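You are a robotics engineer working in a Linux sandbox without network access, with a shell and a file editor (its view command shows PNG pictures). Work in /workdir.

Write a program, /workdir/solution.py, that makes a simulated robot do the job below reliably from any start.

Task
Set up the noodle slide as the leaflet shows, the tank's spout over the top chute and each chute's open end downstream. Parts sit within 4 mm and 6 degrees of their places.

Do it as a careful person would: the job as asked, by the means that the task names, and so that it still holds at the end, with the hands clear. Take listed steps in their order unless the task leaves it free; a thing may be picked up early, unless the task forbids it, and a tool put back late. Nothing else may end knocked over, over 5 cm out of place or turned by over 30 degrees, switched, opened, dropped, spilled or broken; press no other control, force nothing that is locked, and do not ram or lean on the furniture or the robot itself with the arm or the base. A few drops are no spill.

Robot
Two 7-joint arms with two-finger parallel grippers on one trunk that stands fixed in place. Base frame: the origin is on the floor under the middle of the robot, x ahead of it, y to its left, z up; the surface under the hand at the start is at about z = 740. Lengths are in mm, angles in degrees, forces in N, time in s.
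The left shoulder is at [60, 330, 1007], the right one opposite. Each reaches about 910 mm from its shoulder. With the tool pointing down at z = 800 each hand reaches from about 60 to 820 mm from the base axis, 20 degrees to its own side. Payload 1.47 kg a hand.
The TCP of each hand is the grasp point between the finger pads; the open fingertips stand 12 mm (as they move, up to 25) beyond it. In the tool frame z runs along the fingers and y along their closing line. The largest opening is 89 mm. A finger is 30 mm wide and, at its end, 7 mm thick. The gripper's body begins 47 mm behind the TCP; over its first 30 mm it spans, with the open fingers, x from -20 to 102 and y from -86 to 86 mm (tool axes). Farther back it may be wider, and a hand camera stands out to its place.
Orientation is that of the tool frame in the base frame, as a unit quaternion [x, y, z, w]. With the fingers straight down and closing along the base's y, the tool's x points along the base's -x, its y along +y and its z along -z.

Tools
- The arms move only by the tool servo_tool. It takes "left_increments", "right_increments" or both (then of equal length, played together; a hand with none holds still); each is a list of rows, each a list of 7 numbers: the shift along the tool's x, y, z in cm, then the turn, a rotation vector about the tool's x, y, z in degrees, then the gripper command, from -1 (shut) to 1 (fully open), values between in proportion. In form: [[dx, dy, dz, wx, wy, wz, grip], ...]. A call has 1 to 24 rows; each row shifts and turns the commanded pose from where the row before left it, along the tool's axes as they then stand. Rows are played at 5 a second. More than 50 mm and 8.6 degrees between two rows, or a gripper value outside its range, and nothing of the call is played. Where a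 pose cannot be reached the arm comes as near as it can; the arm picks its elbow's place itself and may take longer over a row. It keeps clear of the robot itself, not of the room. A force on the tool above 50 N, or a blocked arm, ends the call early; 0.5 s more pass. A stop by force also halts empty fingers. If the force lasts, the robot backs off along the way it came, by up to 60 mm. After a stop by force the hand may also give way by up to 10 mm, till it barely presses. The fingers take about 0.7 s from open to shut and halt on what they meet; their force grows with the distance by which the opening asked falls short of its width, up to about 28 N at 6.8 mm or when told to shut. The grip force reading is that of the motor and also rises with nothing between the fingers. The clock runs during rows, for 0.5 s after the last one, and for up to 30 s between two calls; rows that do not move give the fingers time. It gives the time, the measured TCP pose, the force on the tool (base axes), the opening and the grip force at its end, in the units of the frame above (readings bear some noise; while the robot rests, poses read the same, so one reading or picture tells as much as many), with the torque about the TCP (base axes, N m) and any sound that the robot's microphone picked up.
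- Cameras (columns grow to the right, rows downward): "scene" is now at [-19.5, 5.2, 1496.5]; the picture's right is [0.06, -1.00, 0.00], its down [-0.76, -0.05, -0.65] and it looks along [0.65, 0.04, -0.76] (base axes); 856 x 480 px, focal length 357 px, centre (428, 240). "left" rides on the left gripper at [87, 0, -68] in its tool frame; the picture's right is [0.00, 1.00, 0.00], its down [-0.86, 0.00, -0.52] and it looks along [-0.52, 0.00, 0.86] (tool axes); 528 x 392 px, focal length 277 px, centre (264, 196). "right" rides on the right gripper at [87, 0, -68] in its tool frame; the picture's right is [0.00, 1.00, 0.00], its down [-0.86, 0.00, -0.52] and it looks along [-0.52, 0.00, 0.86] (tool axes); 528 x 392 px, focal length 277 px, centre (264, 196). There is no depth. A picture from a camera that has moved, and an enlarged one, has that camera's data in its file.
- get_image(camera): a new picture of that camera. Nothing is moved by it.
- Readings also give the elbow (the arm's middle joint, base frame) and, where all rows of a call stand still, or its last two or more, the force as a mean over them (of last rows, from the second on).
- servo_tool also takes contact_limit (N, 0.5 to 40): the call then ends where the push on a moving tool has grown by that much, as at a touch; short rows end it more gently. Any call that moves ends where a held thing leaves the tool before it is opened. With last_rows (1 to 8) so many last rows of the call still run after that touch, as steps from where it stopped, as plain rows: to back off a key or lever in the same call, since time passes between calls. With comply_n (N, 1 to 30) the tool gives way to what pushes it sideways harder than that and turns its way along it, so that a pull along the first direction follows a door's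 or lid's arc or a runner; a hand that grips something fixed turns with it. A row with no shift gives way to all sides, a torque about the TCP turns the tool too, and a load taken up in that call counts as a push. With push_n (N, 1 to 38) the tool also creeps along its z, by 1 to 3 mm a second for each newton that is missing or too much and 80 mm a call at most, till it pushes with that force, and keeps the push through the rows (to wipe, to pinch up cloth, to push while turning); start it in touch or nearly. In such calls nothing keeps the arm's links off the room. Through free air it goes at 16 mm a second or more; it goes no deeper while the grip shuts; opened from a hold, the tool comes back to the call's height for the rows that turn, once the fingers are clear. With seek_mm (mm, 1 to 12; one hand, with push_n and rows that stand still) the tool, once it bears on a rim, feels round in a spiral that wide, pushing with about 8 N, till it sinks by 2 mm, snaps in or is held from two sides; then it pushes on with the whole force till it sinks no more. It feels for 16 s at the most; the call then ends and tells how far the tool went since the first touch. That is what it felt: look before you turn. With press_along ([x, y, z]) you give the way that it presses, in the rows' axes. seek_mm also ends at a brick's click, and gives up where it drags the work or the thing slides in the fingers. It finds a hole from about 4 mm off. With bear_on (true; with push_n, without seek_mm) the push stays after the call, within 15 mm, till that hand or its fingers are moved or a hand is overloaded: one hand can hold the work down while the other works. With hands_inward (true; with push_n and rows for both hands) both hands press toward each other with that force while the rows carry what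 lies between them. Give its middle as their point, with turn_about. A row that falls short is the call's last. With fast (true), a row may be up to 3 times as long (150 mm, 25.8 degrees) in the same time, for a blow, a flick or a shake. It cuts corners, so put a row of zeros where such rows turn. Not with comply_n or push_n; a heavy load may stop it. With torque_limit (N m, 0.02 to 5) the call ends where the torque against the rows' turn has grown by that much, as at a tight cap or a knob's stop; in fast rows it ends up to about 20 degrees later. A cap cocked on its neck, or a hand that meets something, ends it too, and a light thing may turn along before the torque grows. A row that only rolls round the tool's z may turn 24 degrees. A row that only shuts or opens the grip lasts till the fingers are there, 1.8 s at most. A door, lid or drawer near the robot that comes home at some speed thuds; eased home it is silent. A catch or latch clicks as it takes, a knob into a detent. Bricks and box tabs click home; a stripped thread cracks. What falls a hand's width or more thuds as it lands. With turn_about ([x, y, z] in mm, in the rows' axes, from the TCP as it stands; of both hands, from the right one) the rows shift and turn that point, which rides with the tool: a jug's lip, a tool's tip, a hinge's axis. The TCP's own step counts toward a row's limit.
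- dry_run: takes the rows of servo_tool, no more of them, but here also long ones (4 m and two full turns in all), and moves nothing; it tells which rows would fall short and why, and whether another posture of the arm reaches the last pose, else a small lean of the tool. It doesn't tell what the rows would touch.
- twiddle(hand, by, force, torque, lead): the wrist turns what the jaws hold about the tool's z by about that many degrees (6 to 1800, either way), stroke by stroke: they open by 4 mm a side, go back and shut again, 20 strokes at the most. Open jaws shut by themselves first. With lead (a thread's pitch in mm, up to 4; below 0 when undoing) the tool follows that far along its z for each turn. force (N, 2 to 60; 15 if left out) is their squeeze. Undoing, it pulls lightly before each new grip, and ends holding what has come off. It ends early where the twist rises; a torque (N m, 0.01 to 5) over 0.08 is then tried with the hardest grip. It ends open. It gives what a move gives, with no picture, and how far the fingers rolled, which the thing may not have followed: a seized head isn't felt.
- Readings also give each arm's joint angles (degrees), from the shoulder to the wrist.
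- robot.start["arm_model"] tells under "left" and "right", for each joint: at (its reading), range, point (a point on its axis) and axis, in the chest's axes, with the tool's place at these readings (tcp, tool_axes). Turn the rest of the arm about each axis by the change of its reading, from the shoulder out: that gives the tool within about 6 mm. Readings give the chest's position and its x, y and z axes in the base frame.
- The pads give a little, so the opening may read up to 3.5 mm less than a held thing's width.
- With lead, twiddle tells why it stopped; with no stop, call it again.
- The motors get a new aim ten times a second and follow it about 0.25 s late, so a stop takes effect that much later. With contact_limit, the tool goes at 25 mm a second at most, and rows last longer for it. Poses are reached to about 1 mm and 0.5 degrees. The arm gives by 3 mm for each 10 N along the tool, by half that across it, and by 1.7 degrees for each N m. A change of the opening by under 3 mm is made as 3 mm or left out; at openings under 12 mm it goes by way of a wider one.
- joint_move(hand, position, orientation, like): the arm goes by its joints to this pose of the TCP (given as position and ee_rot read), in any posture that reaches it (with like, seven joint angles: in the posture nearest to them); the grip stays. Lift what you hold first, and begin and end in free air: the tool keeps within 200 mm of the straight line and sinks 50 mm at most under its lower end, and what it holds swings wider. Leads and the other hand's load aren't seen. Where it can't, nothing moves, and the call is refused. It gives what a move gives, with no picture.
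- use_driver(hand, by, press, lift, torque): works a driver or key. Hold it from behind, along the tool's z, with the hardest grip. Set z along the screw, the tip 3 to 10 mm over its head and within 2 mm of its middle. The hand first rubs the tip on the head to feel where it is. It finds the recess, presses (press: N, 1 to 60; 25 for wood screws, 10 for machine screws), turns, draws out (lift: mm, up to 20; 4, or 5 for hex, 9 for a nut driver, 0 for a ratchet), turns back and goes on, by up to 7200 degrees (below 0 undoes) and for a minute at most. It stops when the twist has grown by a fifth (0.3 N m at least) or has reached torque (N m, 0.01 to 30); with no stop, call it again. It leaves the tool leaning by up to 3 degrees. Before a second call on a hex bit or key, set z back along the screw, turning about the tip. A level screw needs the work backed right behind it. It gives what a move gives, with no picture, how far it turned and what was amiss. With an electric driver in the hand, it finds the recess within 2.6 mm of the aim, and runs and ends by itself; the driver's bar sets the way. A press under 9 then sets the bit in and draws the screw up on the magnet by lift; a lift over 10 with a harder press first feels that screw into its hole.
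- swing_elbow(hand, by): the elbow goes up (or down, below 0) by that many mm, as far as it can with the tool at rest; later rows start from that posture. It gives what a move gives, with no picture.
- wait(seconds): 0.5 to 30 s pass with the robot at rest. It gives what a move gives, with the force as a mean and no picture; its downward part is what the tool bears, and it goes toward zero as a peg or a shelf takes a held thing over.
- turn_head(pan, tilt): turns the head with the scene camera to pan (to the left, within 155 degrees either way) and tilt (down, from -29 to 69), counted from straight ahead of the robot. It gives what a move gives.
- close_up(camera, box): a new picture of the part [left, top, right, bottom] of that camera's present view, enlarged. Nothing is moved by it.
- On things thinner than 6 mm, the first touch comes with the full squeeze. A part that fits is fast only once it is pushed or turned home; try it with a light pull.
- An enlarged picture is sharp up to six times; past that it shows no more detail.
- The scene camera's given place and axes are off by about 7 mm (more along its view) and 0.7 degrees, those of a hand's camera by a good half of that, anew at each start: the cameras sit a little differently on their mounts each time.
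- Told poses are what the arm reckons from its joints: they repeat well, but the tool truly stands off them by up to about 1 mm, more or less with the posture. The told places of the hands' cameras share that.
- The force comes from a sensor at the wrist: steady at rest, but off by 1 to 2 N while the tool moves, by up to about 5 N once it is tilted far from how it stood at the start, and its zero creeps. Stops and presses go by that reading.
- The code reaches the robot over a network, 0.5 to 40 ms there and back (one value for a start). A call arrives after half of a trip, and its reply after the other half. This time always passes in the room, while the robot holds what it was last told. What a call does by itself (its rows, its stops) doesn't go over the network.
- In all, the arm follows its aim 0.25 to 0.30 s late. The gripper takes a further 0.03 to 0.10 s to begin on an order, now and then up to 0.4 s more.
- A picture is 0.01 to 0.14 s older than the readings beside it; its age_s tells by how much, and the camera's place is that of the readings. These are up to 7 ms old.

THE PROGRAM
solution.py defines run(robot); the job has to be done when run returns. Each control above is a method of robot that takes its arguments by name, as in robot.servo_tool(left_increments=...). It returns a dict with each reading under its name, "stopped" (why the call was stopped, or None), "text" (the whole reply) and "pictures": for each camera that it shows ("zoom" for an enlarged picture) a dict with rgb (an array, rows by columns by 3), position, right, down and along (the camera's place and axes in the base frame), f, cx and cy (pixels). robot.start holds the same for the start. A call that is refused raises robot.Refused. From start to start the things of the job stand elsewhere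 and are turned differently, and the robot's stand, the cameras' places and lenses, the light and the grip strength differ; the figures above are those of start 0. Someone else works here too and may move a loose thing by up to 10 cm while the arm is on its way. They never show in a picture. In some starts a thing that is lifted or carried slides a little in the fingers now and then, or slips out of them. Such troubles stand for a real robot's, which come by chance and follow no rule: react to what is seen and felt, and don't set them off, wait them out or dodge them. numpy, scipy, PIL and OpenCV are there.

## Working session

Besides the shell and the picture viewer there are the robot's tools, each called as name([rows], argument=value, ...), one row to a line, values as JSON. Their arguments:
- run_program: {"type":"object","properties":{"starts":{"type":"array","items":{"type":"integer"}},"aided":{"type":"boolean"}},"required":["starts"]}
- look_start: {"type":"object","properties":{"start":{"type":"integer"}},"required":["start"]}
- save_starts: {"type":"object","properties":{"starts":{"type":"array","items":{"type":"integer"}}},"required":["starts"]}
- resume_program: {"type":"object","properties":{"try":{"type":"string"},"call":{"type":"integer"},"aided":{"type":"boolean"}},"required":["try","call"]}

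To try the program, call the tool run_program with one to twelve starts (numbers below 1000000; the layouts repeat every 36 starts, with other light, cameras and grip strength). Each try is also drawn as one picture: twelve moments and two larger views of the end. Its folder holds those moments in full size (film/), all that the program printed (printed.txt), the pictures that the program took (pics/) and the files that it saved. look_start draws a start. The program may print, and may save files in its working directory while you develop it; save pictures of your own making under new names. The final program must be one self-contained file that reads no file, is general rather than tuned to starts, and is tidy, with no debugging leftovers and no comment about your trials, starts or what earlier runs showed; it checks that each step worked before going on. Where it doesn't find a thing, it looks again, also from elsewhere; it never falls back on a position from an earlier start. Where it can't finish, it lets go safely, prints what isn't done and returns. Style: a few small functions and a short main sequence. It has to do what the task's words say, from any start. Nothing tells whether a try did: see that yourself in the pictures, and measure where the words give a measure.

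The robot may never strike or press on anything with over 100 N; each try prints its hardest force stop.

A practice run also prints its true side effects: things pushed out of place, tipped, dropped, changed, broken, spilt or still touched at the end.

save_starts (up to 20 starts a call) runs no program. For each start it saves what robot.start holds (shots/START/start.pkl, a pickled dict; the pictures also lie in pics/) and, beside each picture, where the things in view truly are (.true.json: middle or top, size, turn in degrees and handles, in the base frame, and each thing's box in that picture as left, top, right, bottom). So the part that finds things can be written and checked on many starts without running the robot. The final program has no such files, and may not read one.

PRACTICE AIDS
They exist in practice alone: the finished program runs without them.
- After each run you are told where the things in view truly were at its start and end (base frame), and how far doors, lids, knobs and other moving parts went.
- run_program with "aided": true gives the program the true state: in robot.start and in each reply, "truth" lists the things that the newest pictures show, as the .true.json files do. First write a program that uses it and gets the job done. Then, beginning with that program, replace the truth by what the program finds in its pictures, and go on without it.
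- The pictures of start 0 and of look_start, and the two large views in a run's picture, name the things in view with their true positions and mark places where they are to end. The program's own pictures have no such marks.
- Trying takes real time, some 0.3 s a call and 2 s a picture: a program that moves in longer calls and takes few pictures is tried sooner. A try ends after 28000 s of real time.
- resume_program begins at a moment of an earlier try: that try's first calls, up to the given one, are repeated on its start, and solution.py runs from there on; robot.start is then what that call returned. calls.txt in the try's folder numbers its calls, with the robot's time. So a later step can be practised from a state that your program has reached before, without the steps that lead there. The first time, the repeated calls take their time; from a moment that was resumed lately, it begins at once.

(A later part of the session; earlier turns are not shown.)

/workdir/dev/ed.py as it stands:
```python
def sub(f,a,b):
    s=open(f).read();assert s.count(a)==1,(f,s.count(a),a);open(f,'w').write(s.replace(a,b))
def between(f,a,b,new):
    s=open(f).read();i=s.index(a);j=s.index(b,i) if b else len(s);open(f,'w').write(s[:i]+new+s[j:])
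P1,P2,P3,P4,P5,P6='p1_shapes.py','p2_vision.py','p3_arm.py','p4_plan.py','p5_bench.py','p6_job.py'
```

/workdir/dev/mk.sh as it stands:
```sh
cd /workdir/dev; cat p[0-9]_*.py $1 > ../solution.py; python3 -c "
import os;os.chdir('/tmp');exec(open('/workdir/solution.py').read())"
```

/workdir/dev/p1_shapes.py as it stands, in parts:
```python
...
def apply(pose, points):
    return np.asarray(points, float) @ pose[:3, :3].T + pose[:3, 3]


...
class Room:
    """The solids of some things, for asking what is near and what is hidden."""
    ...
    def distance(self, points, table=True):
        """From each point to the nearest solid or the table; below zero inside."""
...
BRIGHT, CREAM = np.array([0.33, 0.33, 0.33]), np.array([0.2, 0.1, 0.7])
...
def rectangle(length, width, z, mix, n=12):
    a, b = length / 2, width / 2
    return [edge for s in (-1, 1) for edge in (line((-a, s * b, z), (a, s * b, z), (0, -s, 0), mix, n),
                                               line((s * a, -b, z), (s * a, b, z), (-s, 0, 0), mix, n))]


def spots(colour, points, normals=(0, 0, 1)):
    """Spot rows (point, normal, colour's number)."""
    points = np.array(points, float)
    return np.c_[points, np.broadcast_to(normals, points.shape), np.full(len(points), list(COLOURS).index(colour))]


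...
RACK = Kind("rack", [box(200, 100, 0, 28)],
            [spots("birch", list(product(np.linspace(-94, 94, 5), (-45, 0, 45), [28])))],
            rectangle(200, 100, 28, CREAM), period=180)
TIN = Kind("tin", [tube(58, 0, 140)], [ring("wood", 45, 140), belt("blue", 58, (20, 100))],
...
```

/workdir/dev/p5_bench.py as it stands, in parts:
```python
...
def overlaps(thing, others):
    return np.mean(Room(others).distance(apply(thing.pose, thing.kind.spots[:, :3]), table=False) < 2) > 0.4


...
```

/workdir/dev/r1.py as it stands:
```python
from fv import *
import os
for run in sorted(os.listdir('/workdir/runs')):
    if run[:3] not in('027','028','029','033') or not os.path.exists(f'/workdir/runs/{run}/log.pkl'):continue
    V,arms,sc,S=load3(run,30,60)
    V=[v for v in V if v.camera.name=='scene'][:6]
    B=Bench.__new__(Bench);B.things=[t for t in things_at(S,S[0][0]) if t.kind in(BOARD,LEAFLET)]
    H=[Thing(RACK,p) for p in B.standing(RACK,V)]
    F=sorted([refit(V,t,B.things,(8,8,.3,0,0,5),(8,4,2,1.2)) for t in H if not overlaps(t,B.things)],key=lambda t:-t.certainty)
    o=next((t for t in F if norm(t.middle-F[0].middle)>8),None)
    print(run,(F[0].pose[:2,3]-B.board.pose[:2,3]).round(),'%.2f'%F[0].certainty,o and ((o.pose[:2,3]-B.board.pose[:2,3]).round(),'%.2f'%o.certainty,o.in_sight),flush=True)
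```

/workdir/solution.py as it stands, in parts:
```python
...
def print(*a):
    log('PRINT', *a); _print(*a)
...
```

```bash
cd /workdir/dev && python3 - <<'E'
from ed import *
sub(P1,'rectangle(200, 100, 28, CREAM), period=180)','rectangle(200, 100, 28, CREAM), rectangle(200, 100, 0, CREAM), period=180)')
sub(P5,'''    return np.mean(Room(others).distance(apply(thing.pose, thing.kind.spots[:, :3]), table=False) < 2) > 0.4
''','''    """Whether the thing would stand where the others do; the rack may not even reach into one."""
    points, share = (RACK.skin, 0.1) if thing.kind is RACK else (thing.kind.spots[:, :3], 0.4)
    return np.mean(Room(others).distance(apply(thing.pose, points), table=False) < 2) > share
''')
E
timeout 400 python3 r1.py; cat /tmp/new[01].txt | cut -c1-150 | grep "^2[379]\|^3\|FAIL\|LOOP"
```

```text
027_start37 [ 117. -351.] 0.91 (array([ 143., -302.]), '0.39', 226)
027_start38 [ 147. -368.] 0.93 (array([ 122., -369.]), '0.52', 201)
027_start40 [  76. -266.] 0.75 (array([ 127., -217.]), '0.45', 235)
027_start43 [  93. -375.] 0.75 (array([ 145., -327.]), '0.49', 223)
027_start44 [ 108. -320.] 0.78 (array([ 108., -263.]), '0.24', 172)
027_start47 [ 148. -351.] 0.89 (array([ 122., -340.]), '0.50', 148)
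028_start44 [ 107. -320.] 0.78 (array([ 308., -377.]), '0.24', 120)
028_start48 [ 188. -343.] 0.62 (array([ 161., -347.]), '0.50', 185)
028_start56 [  99. -347.] 0.82 (array([-230., -495.]), '0.30', 33)
028_start58 [ 137. -358.] 0.91 (array([ 113., -352.]), '0.56', 214)
028_start59 [ 136. -313.] 0.80 (array([  61., -296.]), '0.31', 233)
028_start61 [  99. -346.] 0.80 (array([ 152., -299.]), '0.53', 236)
028_start63 [ 176. -348.] 0.91 (array([ 155., -338.]), '0.56', 250)
028_start65 [  86. -356.] 0.86 (array([  35., -307.]), '0.46', 198)
029_start49 [ 105. -325.] 0.87 (array([ 150., -272.]), '0.57', 241)
029_start50 [ 146. -338.] 0.90 (array([ 122., -336.]), '0.55', 231)
029_start51 [  94. -345.] 0.89 (array([ 139., -291.]), '0.52', 228)
029_start52 [ 141. -322.] 0.82 (array([ 191., -272.]), '0.66', 212)
029_start53 [  64. -325.] 0.92 (array([  43., -330.]), '0.57', 254)
029_start54 [  18. -317.] 0.75 (array([  64., -264.]), '0.62', 230)
029_start60 [  92. -327.] 0.84 (array([ 143., -277.]), '0.53', 228)
029_start64 [  36. -396.] 0.80 (array([ -16., -348.]), '0.44', 196)
029_start72 [  82. -366.] 0.82 (array([  37., -311.]), '0.45', 199)
029_start75 [ 135. -350.] 0.85 (array([ 177., -293.]), '0.49', 230)
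033_start31 [  74. -335.] 0.76 (array([  16., -279.]), '0.33', 242)
033_start32 [ 108. -345.] 0.91 (array([  64., -290.]), '0.49', 161)
31 [645.  95.]  pl sr cp cp ltpt mmpt lgpt lgpt stpt(65 p24) R:mmpt mmpt R:stpt stpt lgce stce(38 p0 o59) lgce R:tk(58 p24) tk ld | 29s ['10 short pos
3 [531. 124.]  pl sr cp cp stpt stpt mmpt mmpt lgpt lgpt R:ltpt ltpt lgce stce lgce tk R:ld(45 p0) ld | 31s ['25 leaflet/board', '26 pail/rack']
23 [582. 124.]  pl sr cp cp stpt mmpt mmpt lgpt lgpt(51 p25) R:ltpt ltpt R:stpt(158 p55) stpt lgce R:stce(54 p11) stce lgce[x-40] tk R:ld(52 p0) ld | 
27 [525. 197.]  pl sr cp cp stpt ltpt stpt lgpt mmpt mmpt lgpt lgce R:stce stce lgce tk ld | 21s ['22 cup/pail', '23 strainer/rack']
29 [576.  53.]  pl sr cp cp ltpt stpt lgpt mmpt lgpt mmpt stpt lgce stce lgce tk ld | 16s ['27 long chute/board', '35 pail/rack']
32 [527. -72.]  pl sr cp cp stpt ltpt mmpt mmpt lgpt lgpt stpt lgce stce lgce tk ld(63 p24) | 16s ['23 short post/short post', '26 medium post/medium 
```

```bash
cd /workdir/dev && grep MOVE ../runs/028_start59/log.txt | cut -c1-110; grep MOVE ../runs/029_start64/log.txt | cut -c1-110 | tail -8;  grep "^26\|^23\|^19" /tmp/new?.txt | cut -c1-220
```

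```text
MOVE pail left cost 4 sink 5 [ -41.  663. -218.   71.   -0.    0.] [535.7 242.3 764. ] cpu 51
MOVE strainer right cost 16 sink 26 [  11.  521. -220.    4.   12.    0.] [535.5 242.1 783. ] cpu 52
MOVE cup left cost 5 sink 5 [ -49.  637. -217.    4.   -0.    0.] [584.1 141.5 764. ] cpu 54
MOVE cup right cost 1 sink 5 [   8.  417. -217.    7.   -0.    0.] [582.9  67.5 764. ] cpu 55
MOVE short post left cost 7 sink 18 [ -21.  726. -197.    6.   12.    0.] [518.   14.6 746. ] cpu 59
MOVE medium post right cost 23 sink 18 [   6.  631. -147.   69.   12.    0.] [632.6 -12.3 746. ] cpu 61
MOVE medium post right cost 23 sink 18 [  10.  641. -147.    5.   12.    0.] [562.6 -11.1 746. ] cpu 63
MOVE medium post right cost 37 sink 18 [  10.  639. -147.   35.   25.    0.] [562.6 -11.1 746. ] cpu 65
MOVE long post right cost 37 sink 18 [  15.  712. -103.   45.   12.    0.] [642.5  42.6 746. ] cpu 67
MOVE long post right cost 51 sink 18 [  12.  697. -104.  -72.   25.    0.] [644.8 182.6 746. ] cpu 69
MOVE longest post right cost 44 sink 0 [  7. 685. -61. -22.  12.   0.] [ 470. -120.  740.] cpu 72
MOVE longest post left cost 10 sink 18 [-48. 608. -67.   3.   0.   0.] [646.2 272.5 746. ] cpu 73
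MOVE short post right cost 146 sink 18 [  16.  858. -207.   29.   70.    0.] [520.3 154.6 746. ] cpu 76
MOVE long chute left cost 6 sink 10.0 [  13.  674. -220.  -15.   -0.    0.] [518.8  84.3 824. ] cpu 77
MOVE short chute left cost 55 sink 0 [  26.  694. -220.   21.   12.    0.] [ 510. -240.  740.] cpu 81
MOVE short chute right cost 6 sink 10.0 [  11.  458. -220.   79.   -0.   -1.] [597.2 -11.8 868. ] cpu 84
MOVE long chute left cost 39 sink 10.0 [   3.  625. -217.   -5.   -0.    0.] [643.5 112.3 912. ] cpu 86
MOVE tank left cost 5 sink 10.0 [  13.  409. -207.  -59.   -0.    0.] [646.1 272.8 954. ] cpu 88
MOVE lid right cost 54 sink 0 [ -10.  464. -227.   -5.   -0.    0.] [ 510. -160.  740.] cpu 90
MOVE lid left cost 24 sink 7 [ -47.  665. -227.    2.    1.    1.] [ 646.8  272.9 1017. ] cpu 91
MOVE medium post right cost 22 sink 18 [   2.  479. -148.   13.   25.    0.] [546.2 246.4 746. ] cpu 80
MOVE long post right cost 17 sink 18 [   5.  532. -103.   -5.   12.    0.] [467.7 190.7 746. ] cpu 81
MOVE short post right cost 27 sink 18 [ -12.  417. -197.   -3.   -0.    0.] [592.6  81.8 746. ] cpu 83
MOVE long chute left cost 14 sink 10.0 [   2.  500. -220.   -1.   -0.    0.] [592.  151.5 824. ] cpu 84
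MOVE short chute left cost 1 sink 10.0 [  40.  393. -221.   -9.   -0.    0.] [511.1 246.  868. ] cpu 87
MOVE long chute left cost 4 sink 10.0 [  10.  589. -220.  -10.   -0.    0.] [468.9 120.8 912. ] cpu 90
MOVE tank left cost 2 sink 10.0 [  19.  357. -207.   14.   -0.    0.] [469.2 -38.8 954. ] cpu 92
MOVE lid right cost 14 sink 7 [  -8.  260. -227.   -7.   -0.    0.] [ 469.3  -39.7 1017. ] cpu 93
/tmp/new0.txt:26 [576. 174.]  pl sr cp cp stpt mmpt mmpt lgpt stpt(47 p24) R:ltpt ltpt R:lgpt lgpt lgce stce lgce(93 p-14) tk ld(48 p0) | 29s ['28 long chute/board', '28 pail/board']
/tmp/new1.txt:19 [582. 176.]  pl sr cp cp stpt mmpt mmpt lgpt lgpt R:ltpt ltpt R:stpt(93 p37) stpt lgce stce lgce tk ld(64 p11) | 20s ['21 rack/leaflet', '24 long chute/long chute']
/tmp/new1.txt:23 [582. 124.]  pl sr cp cp stpt mmpt mmpt lgpt lgpt(51 p25) R:ltpt ltpt R:stpt(158 p55) stpt lgce R:stce(54 p11) stce lgce[x-40] tk R:ld(52 p0) ld | 27s ['18 rack/board', '20 strainer/rack']
```

```bash
cd /workdir && sh dev/mk.sh && wc -l solution.py && awk 'length>120' solution.py | head && python3 -m pyflakes solution.py; python3 -c "import ast;ast.parse(open('solution.py').read())"; grep -n "devlog\|pickle\|open(" solution.py | head; mkdir -p dev/bak34 && cp dev/p*.py dev/bak34/ && cp solution.py dev/clean_v34.py
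```

```text
1683 solution.py
python3.13: No module named pyflakes
```

```bash
cd /workdir && python3 - <<'E'
import ast,builtins
src=open('solution.py').read()
t=ast.parse(src)
names=set(); defs={}
for n in ast.walk(t):
    if isinstance(n,ast.Name) and isinstance(n.ctx,ast.Load): names.add(n.id)
    if isinstance(n,ast.Attribute): names.add(n.attr)
stores=set(dir(builtins))
for n in ast.walk(t):
    if isinstance(n,(ast.FunctionDef,ast.ClassDef)): defs[n.name]=n.lineno; stores.add(n.name)
    if isinstance(n,ast.Name) and isinstance(n.ctx,ast.Store): stores.add(n.id)
    if isinstance(n,ast.arg): stores.add(n.arg)
    if isinstance(n,(ast.Import,ast.ImportFrom)):
        for a in n.names: stores.add((a.asname or a.name).split('.')[0]); defs[(a.asname or a.name).split('.')[0]]=n.lineno
    if isinstance(n,ast.ExceptHandler) and n.name: stores.add(n.name)
for n in t.body:
    if isinstance(n,ast.Assign):
        for x in ast.walk(n):
            if isinstance(x,ast.Name) and isinstance(x.ctx,ast.Store): defs[x.id]=n.lineno
print('unused',[d for d in defs if d not in names])
print('undefined',[n.id for n in ast.walk(t) if isinstance(n,ast.Name) and isinstance(n.ctx,ast.Load) and n.id not in stores])
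E
```

```text
unused ['run', '__init__', '__post_init__']
undefined []
```

run_program(starts=[103,104,131,134,109,112,115,118,121,124,127,128])

```text
start 103: the program ran to its end; ended at 947 s after 721 calls; force stops 0; side effects: none; picture: runs/034_start103/film.png
truly, at the start (base frame, mm): noodle slide board middle [646.0, 95.0, 754.0], turned 93.0 degrees; short bamboo post middle [748.0, -381.0, 784.0], turned -118.0 degrees; short bamboo post middle [792.0, -192.0, 784.0], turned -11.0 degrees; medium bamboo post middle [694.0, -265.0, 812.0], turned -90.0 degrees; medium bamboo post middle [694.0, -315.0, 812.0], turned -90.0 degrees; long bamboo post middle [746.0, -190.0, 834.0], turned -90.0 degrees; long bamboo post middle [746.0, -240.0, 834.0], turned -90.0 degrees; longest bamboo post middle [746.0, -290.0, 855.0], turned -90.0 degrees; long bamboo chute middle [638.0, 556.0, 766.0], turned -162.0 degrees; short bamboo chute middle [583.0, 353.0, 765.0], turned 0.0 degrees; long bamboo chute middle [584.0, 422.0, 766.0], turned -176.0 degrees; catch pail middle [598.0, -169.0, 762.0], turned -93.0 degrees; woven strainer middle [588.0, -312.0, 760.0], turned -86.0 degrees; dipping cup middle [460.0, 74.0, 765.0], turned -164.0 degrees; dipping cup middle [469.0, -37.0, 765.0], turned 99.0 degrees; bamboo water tank middle [837.0, 411.0, 775.0], turned -87.0 degrees
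truly, at the end (base frame, mm): noodle slide board middle [646.0, 95.0, 754.0], turned 93.0 degrees; short bamboo post middle [709.0, 67.0, 790.0], turned -41.0 degrees; medium bamboo post middle [656.0, 230.0, 812.0], turned -13.0 degrees; medium bamboo post middle [586.0, 226.0, 812.0], turned -118.0 degrees; long bamboo post middle [580.0, 172.0, 834.0], turned -58.0 degrees; long bamboo post middle [586.0, 32.0, 834.0], turned -117.0 degrees; longest bamboo post middle [591.0, -59.0, 855.0], turned -57.0 degrees; long bamboo chute middle [706.0, 136.0, 850.0], turned -87.0 degrees; short bamboo chute middle [622.0, 228.0, 894.0], turned 3.0 degrees; long bamboo chute middle [582.0, 102.0, 938.0], turned 93.0 degrees; catch pail middle [699.0, -21.0, 786.0], turned -48.0 degrees; woven strainer middle [700.0, -20.0, 803.0], turned -70.0 degrees; dipping cup middle [645.0, 76.0, 789.0], turned -161.0 degrees; dipping cup middle [642.0, 149.0, 789.0], turned 87.0 degrees; bamboo water tank middle [589.0, -41.0, 989.0], turned 93.0 degrees; tank lid middle [591.0, -59.0, 1031.0], turned -35.0 degrees
stopped in row 8 (right hand): the force on the tool changed by as much as was asked; the commanded pose now lies on the row's line, as far along as the tool got
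The noodle slide is set up.

start 104: the program ran to its end; ended at 751 s after 608 calls; force stops 0; side effects: none; picture: runs/034_start104/film.png
truly, at the start (base frame, mm): noodle slide board middle [526.0, -70.0, 754.0], turned -87.0 degrees; short bamboo post middle [675.0, 26.0, 784.0], turned -83.0 degrees; short bamboo post middle [683.0, -20.0, 784.0], turned -78.0 degrees; medium bamboo post middle [606.0, -437.0, 812.0], turned -96.0 degrees; medium bamboo post middle [601.0, -486.0, 812.0], turned -96.0 degrees; long bamboo post middle [666.0, -368.0, 834.0], turned -96.0 degrees; long bamboo post middle [660.0, -417.0, 834.0], turned -96.0 degrees; longest bamboo post middle [655.0, -467.0, 855.0], turned -96.0 degrees; long bamboo chute middle [759.0, 340.0, 766.0], turned -68.0 degrees; short bamboo chute middle [435.0, 387.0, 765.0], turned 124.0 degrees; long bamboo chute middle [535.0, 239.0, 766.0], turned 169.0 degrees; catch pail middle [492.0, -353.0, 762.0], turned 1.0 degrees; woven strainer middle [495.0, -484.0, 760.0], turned -87.0 degrees; dipping cup middle [357.0, -202.0, 765.0], turned -88.0 degrees; dipping cup middle [377.0, -368.0, 765.0], turned -171.0 degrees; bamboo water tank middle [560.0, 413.0, 775.0], turned -120.0 degrees
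truly, at the end (base frame, mm): noodle slide board middle [526.0, -70.0, 754.0], turned -87.0 degrees; short bamboo post middle [463.0, -43.0, 790.0], turned -111.0 degrees; short bamboo post middle [468.0, -183.0, 790.0], turned -136.0 degrees; medium bamboo post middle [515.0, -206.0, 812.0], turned -64.0 degrees; medium bamboo post middle [585.0, -202.0, 812.0], turned -19.0 degrees; long bamboo post middle [591.0, -148.0, 834.0], turned -79.0 degrees; long bamboo post middle [585.0, -7.0, 834.0], turned -4.0 degrees; longest bamboo post middle [581.0, 83.0, 855.0], turned -48.0 degrees; long bamboo chute middle [587.0, -78.0, 938.0], turned -88.0 degrees; short bamboo chute middle [550.0, -205.0, 894.0], turned -177.0 degrees; long bamboo chute middle [465.0, -113.0, 850.0], turned 92.0 degrees; catch pail middle [473.0, 46.0, 786.0], turned 48.0 degrees; woven strainer middle [474.0, 47.0, 803.0], turned -70.0 degrees; dipping cup middle [528.0, -53.0, 789.0], turned -131.0 degrees; dipping cup middle [531.0, -125.0, 789.0], turned -108.0 degrees; bamboo water tank middle [581.0, 65.0, 989.0], turned -88.0 degrees
The noodle slide is set up.

start 131: the program ran to its end; ended at 1034 s after 787 calls; force stops 0; side effects: none; picture: runs/034_start131/film.png
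truly, at the start (base frame, mm): noodle slide board middle [581.0, 123.0, 754.0], turned -91.0 degrees; short bamboo post middle [898.0, -77.0, 784.0], turned -124.0 degrees; short bamboo post middle [737.0, 66.0, 784.0], turned 50.0 degrees; medium bamboo post middle [689.0, -213.0, 812.0], turned -94.0 degrees; medium bamboo post middle [686.0, -263.0, 812.0], turned -94.0 degrees; long bamboo post middle [747.0, -142.0, 834.0], turned -94.0 degrees; long bamboo post middle [743.0, -192.0, 834.0], turned -94.0 degrees; longest bamboo post middle [739.0, -242.0, 855.0], turned -94.0 degrees; long bamboo chute middle [644.0, 360.0, 766.0], turned 177.0 degrees; short bamboo chute middle [684.0, 637.0, 765.0], turned 47.0 degrees; long bamboo chute middle [716.0, 481.0, 766.0], turned 177.0 degrees; catch pail middle [582.0, -148.0, 762.0], turned -88.0 degrees; woven strainer middle [585.0, -274.0, 760.0], turned -90.0 degrees; dipping cup middle [475.0, -153.0, 765.0], turned -158.0 degrees; dipping cup middle [472.0, -269.0, 765.0], turned 77.0 degrees; bamboo water tank middle [445.0, 410.0, 775.0], turned -135.0 degrees
truly, at the end (base frame, mm): noodle slide board middle [581.0, 123.0, 754.0], turned -91.0 degrees; short bamboo post middle [520.0, 154.0, 790.0], turned -124.0 degrees; short bamboo post middle [516.0, 15.0, 790.0], turned 34.0 degrees; medium bamboo post middle [561.0, -11.0, 812.0], turned -110.0 degrees; medium bamboo post middle [632.0, -12.0, 812.0], turned -140.0 degrees; long bamboo post middle [642.0, 41.0, 834.0], turned -125.0 degrees; long bamboo post middle [645.0, 182.0, 834.0], turned 10.0 degrees; longest bamboo post middle [645.0, 272.0, 855.0], turned -5.0 degrees; long bamboo chute middle [642.0, 112.0, 938.0], turned -91.0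 degrees; short bamboo chute middle [597.0, -12.0, 894.0], turned 179.0 degrees; long bamboo chute middle [518.0, 85.0, 850.0], turned 89.0 degrees; catch pail middle [534.0, 243.0, 786.0], turned -118.0 degrees; woven strainer middle [533.0, 243.0, 803.0], turned -31.0 degrees; dipping cup middle [584.0, 141.0, 789.0], turned -129.0 degrees; dipping cup middle [582.0, 68.0, 789.0], turned 121.0 degrees; bamboo water tank middle [645.0, 254.0, 989.0], turned -91.0 degrees
the medium post is not where it was
The noodle slide is set up.

start 134: the program ran to its end; ended at 956 s after 722 calls; force stops 0; side effects: none; picture: runs/034_start134/film.png
truly, at the start (base frame, mm): noodle slide board middle [575.0, 175.0, 754.0], turned -87.0 degrees; short bamboo post middle [732.0, 77.0, 784.0], turned -47.0 degrees; short bamboo post middle [773.0, -45.0, 784.0], turned -180.0 degrees; medium bamboo post middle [659.0, -210.0, 812.0], turned -94.0 degrees; medium bamboo post middle [656.0, -260.0, 812.0], turned -94.0 degrees; long bamboo post middle [715.0, -139.0, 834.0], turned -94.0 degrees; long bamboo post middle [712.0, -189.0, 834.0], turned -94.0 degrees; longest bamboo post middle [709.0, -239.0, 855.0], turned -94.0 degrees; long bamboo chute middle [531.0, 444.0, 766.0], turned -12.0 degrees; short bamboo chute middle [484.0, 680.0, 765.0], turned -58.0 degrees; long bamboo chute middle [808.0, 549.0, 766.0], turned 94.0 degrees; catch pail middle [509.0, -97.0, 762.0], turned -93.0 degrees; woven strainer middle [532.0, -236.0, 760.0], turned -73.0 degrees; dipping cup middle [409.0, -141.0, 765.0], turned 98.0 degrees; dipping cup middle [403.0, 13.0, 765.0], turned 174.0 degrees; bamboo water tank middle [617.0, 695.0, 775.0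], turned -180.0 degrees
truly, at the end (base frame, mm): noodle slide board middle [575.0, 175.0, 754.0], turned -87.0 degrees; short bamboo post middle [518.0, 62.0, 790.0], turned -60.0 degrees; short bamboo post middle [512.0, 202.0, 790.0], turned -115.0 degrees; medium bamboo post middle [564.0, 39.0, 812.0], turned -106.0 degrees; medium bamboo post middle [634.0, 43.0, 812.0], turned -136.0 degrees; long bamboo post middle [641.0, 98.0, 834.0], turned -121.0 degrees; long bamboo post middle [634.0, 237.0, 834.0], turned -16.0 degrees; longest bamboo post middle [630.0, 328.0, 855.0], turned 14.0 degrees; long bamboo chute middle [514.0, 133.0, 850.0], turned 93.0 degrees; short bamboo chute middle [599.0, 40.0, 894.0], turned -177.0 degrees; long bamboo chute middle [637.0, 167.0, 938.0], turned -87.0 degrees; catch pail middle [522.0, 289.0, 786.0], turned -44.0 degrees; woven strainer middle [521.0, 290.0, 803.0], turned -42.0 degrees; dipping cup middle [579.0, 120.0, 789.0], turned 131.0 degrees; dipping cup middle [577.0, 193.0, 789.0], turned -153.0 degrees; bamboo water tank middle [631.0, 310.0, 989.0], turned -88.0 degrees
the medium post is not where it was
the long chute is not where it was
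The noodle slide is set up.

start 109: the program ran to its end; ended at 787 s after 623 calls; force stops 0; side effects: none; picture: runs/034_start109/film.png
truly, at the start (base frame, mm): noodle slide board middle [557.0, 10.0, 754.0], turned -88.0 degrees; short bamboo post middle [820.0, -308.0, 784.0], turned 165.0 degrees; short bamboo post middle [732.0, -115.0, 784.0], turned -69.0 degrees; medium bamboo post middle [649.0, -367.0, 812.0], turned -89.0 degrees; medium bamboo post middle [650.0, -417.0, 812.0], turned -89.0 degrees; long bamboo post middle [700.0, -291.0, 834.0], turned -89.0 degrees; long bamboo post middle [701.0, -341.0, 834.0], turned -89.0 degrees; longest bamboo post middle [702.0, -391.0, 855.0], turned -89.0 degrees; long bamboo chute middle [582.0, 246.0, 766.0], turned -180.0 degrees; short bamboo chute middle [544.0, 452.0, 765.0], turned 170.0 degrees; long bamboo chute middle [514.0, 318.0, 766.0], turned -176.0 degrees; catch pail middle [507.0, -299.0, 762.0], turned -92.0 degrees; woven strainer middle [492.0, -438.0, 760.0], turned 160.0 degrees; dipping cup middle [457.0, -583.0, 765.0], turned -136.0 degrees; dipping cup middle [377.0, -92.0, 765.0], turned 50.0 degrees; bamboo water tank middle [848.0, 315.0, 775.0], turned 89.0 degrees
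truly, at the end (base frame, mm): noodle slide board middle [557.0, 10.0, 754.0], turned -88.0 degrees; short bamboo post middle [494.0, 36.0, 790.0], turned -147.0 degrees; short bamboo post middle [499.0, -102.0, 790.0], turned -52.0 degrees; medium bamboo post middle [546.0, -126.0, 812.0], turned -72.0 degrees; medium bamboo post middle [615.0, -123.0, 812.0], turned -12.0 degrees; long bamboo post middle [622.0, -68.0, 834.0], turned -57.0 degrees; long bamboo post middle [617.0, 72.0, 834.0], turned 3.0 degrees; longest bamboo post middle [612.0, 162.0, 855.0], turned -42.0 degrees; long bamboo chute middle [497.0, -33.0, 850.0], turned 92.0 degrees; short bamboo chute middle [581.0, -125.0, 894.0], turned -178.0 degrees; long bamboo chute middle [620.0, 1.0, 938.0], turned -87.0 degrees; catch pail middle [505.0, 126.0, 786.0], turned -60.0 degrees; woven strainer middle [505.0, 126.0, 803.0], turned -138.0 degrees; dipping cup middle [559.0, 28.0, 789.0], turned -43.0 degrees; dipping cup middle [561.0, -45.0, 789.0], turned 82.0 degrees; bamboo water tank middle [613.0, 144.0, 989.0], turned -87.0 degrees
The noodle slide is set up.

start 112: the program ran to its end; ended at 828 s after 614 calls; force stops 0; side effects: none; picture: runs/034_start112/film.png
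truly, at the start (base frame, mm): noodle slide board middle [531.0, 94.0, 754.0], turned 177.0 degrees; short bamboo post middle [714.0, -203.0, 784.0], turned 25.0 degrees; short bamboo post middle [724.0, -110.0, 784.0], turned -176.0 degrees; medium bamboo post middle [581.0, -197.0, 812.0], turned -90.0 degrees; medium bamboo post middle [581.0, -247.0, 812.0], turned -90.0 degrees; long bamboo post middle [634.0, -122.0, 834.0], turned -90.0 degrees; long bamboo post middle [633.0, -172.0, 834.0], turned -90.0 degrees; longest bamboo post middle [633.0, -222.0, 855.0], turned -90.0 degrees; long bamboo chute middle [471.0, 329.0, 766.0], turned 145.0 degrees; short bamboo chute middle [440.0, 550.0, 765.0], turned 180.0 degrees; long bamboo chute middle [552.0, 474.0, 766.0], turned -176.0 degrees; catch pail middle [480.0, -116.0, 762.0], turned -76.0 degrees; woven strainer middle [562.0, -358.0, 760.0], turned -161.0 degrees; dipping cup middle [367.0, -98.0, 765.0], turned -73.0 degrees; dipping cup middle [360.0, -251.0, 765.0], turned -174.0 degrees; bamboo water tank middle [590.0, 587.0, 775.0], turned 100.0 degrees
truly, at the end (base frame, mm): noodle slide board middle [531.0, 94.0, 754.0], turned 177.0 degrees; short bamboo post middle [423.0, 161.0, 790.0], turned 97.0 degrees; short bamboo post middle [563.0, 154.0, 790.0], turned -164.0 degrees; medium bamboo post middle [396.0, 117.0, 812.0], turned -33.0 degrees; medium bamboo post middle [393.0, 48.0, 812.0], turned 10.0 degrees; long bamboo post middle [588.0, 29.0, 834.0], turned -123.0 degrees; long bamboo post middle [448.0, 35.0, 834.0], turned -59.0 degrees; longest bamboo post middle [677.0, 26.0, 855.0], turned -78.0 degrees; long bamboo chute middle [493.0, 158.0, 850.0], turned -3.0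 degrees; short bamboo chute middle [394.0, 82.0, 894.0], turned 87.0 degrees; long bamboo chute middle [519.0, 32.0, 938.0], turned 177.0 degrees; catch pail middle [651.0, 137.0, 786.0], turned -50.0 degrees; woven strainer middle [652.0, 138.0, 803.0], turned -90.0 degrees; dipping cup middle [475.0, 96.0, 789.0], turned -77.0 degrees; dipping cup middle [550.0, 92.0, 789.0], turned -147.0 degrees; bamboo water tank middle [659.0, 26.0, 989.0], turned 177.0 degrees
The noodle slide is set up.

start 115: the program ran to its end; ended at 829 s after 608 calls; force stops 0; side effects: none; picture: runs/034_start115/film.png
truly, at the start (base frame, mm): noodle slide board middle [510.0, 145.0, 754.0], turned 72.0 degrees; short bamboo post middle [502.0, -425.0, 784.0], turned 87.0 degrees; short bamboo post middle [291.0, -265.0, 784.0], turned 163.0 degrees; medium bamboo post middle [577.0, -255.0, 812.0], turned -92.0 degrees; medium bamboo post middle [575.0, -305.0, 812.0], turned -92.0 degrees; long bamboo post middle [631.0, -182.0, 834.0], turned -92.0 degrees; long bamboo post middle [629.0, -232.0, 834.0], turned -92.0 degrees; longest bamboo post middle [628.0, -282.0, 855.0], turned -92.0 degrees; long bamboo chute middle [466.0, 408.0, 766.0], turned -178.0 degrees; short bamboo chute middle [424.0, 623.0, 765.0], turned 3.0 degrees; long bamboo chute middle [421.0, 491.0, 766.0], turned 172.0 degrees; catch pail middle [420.0, -152.0, 762.0], turned -87.0 degrees; woven strainer middle [466.0, -292.0, 760.0], turned -86.0 degrees; dipping cup middle [280.0, -79.0, 765.0], turned -84.0 degrees; dipping cup middle [289.0, 35.0, 765.0], turned -87.0 degrees; bamboo water tank middle [635.0, 547.0, 775.0], turned -8.0 degrees
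truly, at the end (base frame, mm): noodle slide board middle [510.0, 145.0, 754.0], turned 72.0 degrees; medium bamboo post middle [568.0, 268.0, 812.0], turned -65.0 degrees; medium bamboo post middle [501.0, 290.0, 812.0], turned -110.0 degrees; long bamboo post middle [432.0, 107.0, 834.0], turned -110.0 degrees; long bamboo post middle [476.0, 240.0, 834.0], turned -47.0 degrees; longest bamboo post middle [406.0, 20.0, 855.0], turned -50.0 degrees; long bamboo chute middle [454.0, 174.0, 938.0], turned 72.0 degrees; short bamboo chute middle [534.0, 278.0, 894.0], turned -18.0 degrees; long bamboo chute middle [581.0, 164.0, 850.0], turned -108.0 degrees; catch pail middle [519.0, 18.0, 786.0], turned -75.0 degrees; woven strainer middle [520.0, 19.0, 803.0], turned -74.0 degrees; dipping cup middle [525.0, 200.0, 789.0], turned -86.0 degrees; dipping cup middle [504.0, 129.0, 789.0], turned -75.0 degrees; bamboo water tank middle [411.0, 37.0, 989.0], turned 72.0 degrees; tank lid middle [407.0, 20.0, 1031.0], turned 48.0 degrees
The noodle slide is set up.

start 118: the program ran to its end; ended at 1369 s after 926 calls; force stops 0; side effects: none; picture: runs/034_start118/film.png
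truly, at the start (base frame, mm): noodle slide board middle [433.0, 237.0, 754.0], turned -95.0 degrees; short bamboo post middle [599.0, 336.0, 784.0], turned -130.0 degrees; short bamboo post middle [653.0, 206.0, 784.0], turned -159.0 degrees; medium bamboo post middle [567.0, -168.0, 812.0], turned -75.0 degrees; medium bamboo post middle [580.0, -216.0, 812.0], turned -75.0 degrees; long bamboo post middle [598.0, -82.0, 834.0], turned -75.0 degrees; long bamboo post middle [611.0, -130.0, 834.0], turned -75.0 degrees; longest bamboo post middle [624.0, -178.0, 855.0], turned -75.0 degrees; long bamboo chute middle [722.0, 483.0, 766.0], turned 88.0 degrees; short bamboo chute middle [402.0, 590.0, 765.0], turned -179.0 degrees; long bamboo chute middle [419.0, 521.0, 766.0], turned 3.0 degrees; catch pail middle [438.0, -64.0, 762.0], turned -98.0 degrees; woven strainer middle [377.0, -357.0, 760.0], turned 80.0 degrees; dipping cup middle [337.0, -180.0, 765.0], turned 173.0 degrees; dipping cup middle [325.0, -37.0, 765.0], turned -40.0 degrees; bamboo water tank middle [460.0, 713.0, 775.0], turned 26.0 degrees
truly, at the end (base frame, mm): noodle slide board middle [433.0, 237.0, 754.0], turned -95.0 degrees; short bamboo post middle [362.0, 132.0, 790.0], turned -164.0 degrees; short bamboo post middle [373.0, 272.0, 790.0], turned -104.0 degrees; medium bamboo post middle [404.0, 104.0, 812.0], turned -35.0 degrees; medium bamboo post middle [474.0, 98.0, 812.0], turned 10.0 degrees; long bamboo post middle [499.0, 291.0, 834.0], turned -37.0 degrees; long bamboo post middle [488.0, 152.0, 834.0], turned -35.0 degrees; longest bamboo post middle [507.0, 381.0, 855.0], turned -22.0 degrees; long bamboo chute middle [368.0, 203.0, 850.0], turned 85.0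 degrees; short bamboo chute middle [439.0, 100.0, 894.0], turned 175.0 degrees; long bamboo chute middle [493.0, 222.0, 938.0], turned -95.0 degrees; catch pail middle [395.0, 359.0, 786.0], turned -41.0 degrees; woven strainer middle [396.0, 359.0, 803.0], turned 141.0 degrees; dipping cup middle [431.0, 181.0, 789.0], turned -162.0 degrees; dipping cup middle [437.0, 255.0, 789.0], turned -1.0 degrees; bamboo water tank middle [505.0, 363.0, 989.0], turned -95.0 degrees
stopped in row 4 (left hand): the held thing left the tool; the commanded pose is now the measured one
stopped in row 7 (left hand): the held thing left the tool; the commanded pose is now the measured one
stopped in row 6 (left hand): the held thing left the tool; the commanded pose is now the measured one
stopped in row 4 (left hand): the held thing left the tool; the commanded pose is now the measured one
The noodle slide is set up.

start 121: the program ran to its end; ended at 793 s after 634 calls; force stops 0; side effects: none; picture: runs/034_start121/film.png
truly, at the start (base frame, mm): noodle slide board middle [520.0, 40.0, 754.0], turned -90.0 degrees; short bamboo post middle [695.0, -53.0, 784.0], turned -123.0 degrees; short bamboo post middle [691.0, 113.0, 784.0], turned 19.0 degrees; medium bamboo post middle [599.0, -313.0, 812.0], turned -86.0 degrees; medium bamboo post middle [602.0, -362.0, 812.0], turned -86.0 degrees; long bamboo post middle [646.0, -234.0, 834.0], turned -86.0 degrees; long bamboo post middle [649.0, -284.0, 834.0], turned -86.0 degrees; longest bamboo post middle [652.0, -334.0, 855.0], turned -86.0 degrees; long bamboo chute middle [526.0, 289.0, 766.0], turned -178.0 degrees; short bamboo chute middle [384.0, 533.0, 765.0], turned 42.0 degrees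; long bamboo chute middle [573.0, 389.0, 766.0], turned 10.0 degrees; catch pail middle [482.0, -241.0, 762.0], turned -77.0 degrees; woven strainer middle [485.0, -374.0, 760.0], turned -90.0 degrees; dipping cup middle [355.0, -101.0, 765.0], turned 172.0 degrees; dipping cup middle [370.0, -255.0, 765.0], turned -12.0 degrees; bamboo water tank middle [527.0, 550.0, 775.0], turned -160.0 degrees
truly, at the end (base frame, mm): noodle slide board middle [520.0, 40.0, 754.0], turned -90.0 degrees; short bamboo post middle [458.0, 70.0, 790.0], turned 153.0 degrees; short bamboo post middle [457.0, -70.0, 790.0], turned -11.0 degrees; medium bamboo post middle [502.0, -96.0, 812.0], turned -56.0 degrees; medium bamboo post middle [573.0, -94.0, 812.0], turned 4.0 degrees; long bamboo post middle [582.0, -41.0, 834.0], turned -116.0 degrees; long bamboo post middle [582.0, 100.0, 834.0], turned -41.0 degrees; longest bamboo post middle [582.0, 190.0, 855.0], turned -41.0 degrees; long bamboo chute middle [457.0, 1.0, 850.0], turned 90.0 degrees; short bamboo chute middle [538.0, -94.0, 894.0], turned -179.0 degrees; long bamboo chute middle [582.0, 29.0, 938.0], turned -90.0 degrees; catch pail middle [473.0, 158.0, 786.0], turned -32.0 degrees; woven strainer middle [473.0, 158.0, 803.0], turned -60.0 degrees; dipping cup middle [522.0, -16.0, 789.0], turned -173.0 degrees; dipping cup middle [523.0, 58.0, 789.0], turned 49.0 degrees; bamboo water tank middle [582.0, 173.0, 989.0], turned -90.0 degrees
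The noodle slide is set up.

start 124: the program ran to its end; ended at 759 s after 603 calls; force stops 0; side effects: none; picture: runs/034_start124/film.png
truly, at the start (base frame, mm): noodle slide board middle [479.0, 82.0, 754.0], turned -99.0 degrees; short bamboo post middle [672.0, 177.0, 784.0], turned -41.0 degrees; short bamboo post middle [713.0, -301.0, 784.0], turned -123.0 degrees; medium bamboo post middle [594.0, -265.0, 812.0], turned -90.0 degrees; medium bamboo post middle [594.0, -315.0, 812.0], turned -90.0 degrees; long bamboo post middle [646.0, -190.0, 834.0], turned -90.0 degrees; long bamboo post middle [646.0, -240.0, 834.0], turned -90.0 degrees; longest bamboo post middle [646.0, -290.0, 855.0], turned -90.0 degrees; long bamboo chute middle [504.0, 361.0, 766.0], turned 180.0 degrees; short bamboo chute middle [443.0, 576.0, 765.0], turned -109.0 degrees; long bamboo chute middle [510.0, 423.0, 766.0], turned 180.0 degrees; catch pail middle [356.0, -408.0, 762.0], turned -92.0 degrees; woven strainer middle [491.0, -337.0, 760.0], turned -96.0 degrees; dipping cup middle [494.0, -211.0, 765.0], turned 126.0 degrees; dipping cup middle [509.0, -463.0, 765.0], turned -33.0 degrees; bamboo water tank middle [569.0, 518.0, 775.0], turned 176.0 degrees
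truly, at the end (base frame, mm): noodle slide board middle [479.0, 82.0, 754.0], turned -99.0 degrees; short bamboo post middle [399.0, -18.0, 790.0], turned -66.0 degrees; short bamboo post middle [422.0, 121.0, 790.0], turned -12.0 degrees; medium bamboo post middle [440.0, -49.0, 812.0], turned -54.0 degrees; medium bamboo post middle [509.0, -60.0, 812.0], turned 6.0 degrees; long bamboo post middle [527.0, -8.0, 834.0], turned -114.0 degrees; long bamboo post middle [550.0, 130.0, 834.0], turned -54.0 degrees; longest bamboo post middle [564.0, 220.0, 855.0], turned -40.0 degrees; long bamboo chute middle [411.0, 52.0, 850.0], turned 81.0 degrees; short bamboo chute middle [474.0, -55.0, 894.0], turned 171.0 degrees; long bamboo chute middle [538.0, 60.0, 938.0], turned -99.0 degrees; catch pail middle [450.0, 205.0, 786.0], turned -26.0 degrees; woven strainer middle [451.0, 205.0, 803.0], turned -60.0 degrees; dipping cup middle [484.0, 100.0, 789.0], turned 176.0 degrees; dipping cup middle [472.0, 27.0, 789.0], turned 34.0 degrees; bamboo water tank middle [561.0, 203.0, 989.0], turned -99.0 degrees
The noodle slide is set up.

start 127: the program ran to its end; ended at 1358 s after 916 calls; force stops 0; side effects: none; picture: runs/034_start127/film.png
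truly, at the start (base frame, mm): noodle slide board middle [582.0, 176.0, 754.0], turned -88.0 degrees; short bamboo post middle [478.0, -189.0, 784.0], turned 173.0 degrees; short bamboo post middle [892.0, -181.0, 784.0], turned 88.0 degrees; medium bamboo post middle [651.0, -162.0, 812.0], turned -89.0 degrees; medium bamboo post middle [652.0, -212.0, 812.0], turned -89.0 degrees; long bamboo post middle [702.0, -86.0, 834.0], turned -89.0 degrees; long bamboo post middle [703.0, -136.0, 834.0], turned -89.0 degrees; longest bamboo post middle [703.0, -186.0, 855.0], turned -89.0 degrees; long bamboo chute middle [634.0, 505.0, 766.0], turned 176.0 degrees; short bamboo chute middle [573.0, 654.0, 765.0], turned 80.0 degrees; long bamboo chute middle [466.0, 658.0, 766.0], turned 90.0 degrees; catch pail middle [516.0, -102.0, 762.0], turned -90.0 degrees; woven strainer middle [578.0, -332.0, 760.0], turned -107.0 degrees; dipping cup middle [414.0, 33.0, 765.0], turned -101.0 degrees; dipping cup middle [411.0, -155.0, 765.0], turned 54.0 degrees; bamboo water tank middle [720.0, 604.0, 775.0], turned 7.0 degrees
truly, at the end (base frame, mm): noodle slide board middle [582.0, 176.0, 754.0], turned -88.0 degrees; short bamboo post middle [524.0, 64.0, 790.0], turned -153.0 degrees; short bamboo post middle [518.0, 204.0, 790.0], turned -119.0 degrees; medium bamboo post middle [570.0, 41.0, 812.0], turned -87.0 degrees; medium bamboo post middle [640.0, 43.0, 812.0], turned -132.0 degrees; long bamboo post middle [642.0, 238.0, 834.0], turned -42.0 degrees; long bamboo post middle [647.0, 98.0, 834.0], turned 3.0 degrees; longest bamboo post middle [639.0, 329.0, 855.0], turned -12.0 degrees; long bamboo chute middle [521.0, 134.0, 850.0], turned 92.0 degrees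; short bamboo chute middle [604.0, 42.0, 894.0], turned -178.0 degrees; long bamboo chute middle [643.0, 168.0, 938.0], turned -88.0 degrees; catch pail middle [530.0, 292.0, 786.0], turned -57.0 degrees; woven strainer middle [531.0, 292.0, 803.0], turned -14.0 degrees; dipping cup middle [584.0, 194.0, 789.0], turned -68.0 degrees; dipping cup middle [587.0, 122.0, 789.0], turned 86.0 degrees; bamboo water tank middle [640.0, 312.0, 989.0], turned -87.0 degrees
stopped in row 6 (left hand): the held thing left the tool; the commanded pose is now the measured one
stopped in row 2 (left hand): the held thing left the tool; the commanded pose is now the measured one
The noodle slide is set up.

start 128: the program ran to its end; ended at 855 s after 658 calls; force stops 0; side effects: none; picture: runs/034_start128/film.png
truly, at the start (base frame, mm): noodle slide board middle [473.0, 29.0, 754.0], turned -87.0 degrees; short bamboo post middle [649.0, -123.0, 784.0], turned 116.0 degrees; short bamboo post middle [689.0, -192.0, 784.0], turned 66.0 degrees; medium bamboo post middle [546.0, -342.0, 812.0], turned -91.0 degrees; medium bamboo post middle [545.0, -392.0, 812.0], turned -91.0 degrees; long bamboo post middle [600.0, -268.0, 834.0], turned -91.0 degrees; long bamboo post middle [599.0, -318.0, 834.0], turned -91.0 degrees; longest bamboo post middle [597.0, -368.0, 855.0], turned -91.0 degrees; long bamboo chute middle [410.0, 292.0, 766.0], turned 172.0 degrees; short bamboo chute middle [384.0, 540.0, 765.0], turned 113.0 degrees; long bamboo chute middle [399.0, 384.0, 766.0], turned -174.0 degrees; catch pail middle [797.0, -182.0, 762.0], turned -50.0 degrees; woven strainer middle [523.0, -506.0, 760.0], turned -106.0 degrees; dipping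 cup middle [462.0, -245.0, 765.0], turned -48.0 degrees; dipping cup middle [306.0, -36.0, 765.0], turned -86.0 degrees; bamboo water tank middle [549.0, 515.0, 775.0], turned 15.0 degrees
truly, at the end (base frame, mm): noodle slide board middle [473.0, 29.0, 754.0], turned -87.0 degrees; short bamboo post middle [409.0, 56.0, 790.0], turned -137.0 degrees; short bamboo post middle [415.0, -83.0, 790.0], turned 83.0 degrees; medium bamboo post middle [462.0, -106.0, 812.0], turned -59.0 degrees; medium bamboo post middle [531.0, -103.0, 812.0], turned 2.0 degrees; long bamboo post middle [532.0, 92.0, 834.0], turned -99.0 degrees; long bamboo post middle [539.0, -48.0, 834.0], turned -67.0 degrees; longest bamboo post middle [528.0, 182.0, 855.0], turned -44.0 degrees; long bamboo chute middle [412.0, -14.0, 850.0], turned 92.0 degrees; short bamboo chute middle [497.0, -104.0, 894.0], turned -178.0 degrees; long bamboo chute middle [534.0, 22.0, 938.0], turned -87.0 degrees; catch pail middle [421.0, 145.0, 786.0], turned 11.0 degrees; woven strainer middle [420.0, 146.0, 803.0], turned 1.0 degrees; dipping cup middle [475.0, 49.0, 789.0], turned 14.0 degrees; dipping cup middle [479.0, -27.0, 789.0], turned -84.0 degrees; bamboo water tank middle [529.0, 165.0, 989.0], turned -87.0 degrees
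the short chute is not where it was
The noodle slide is set up.
```

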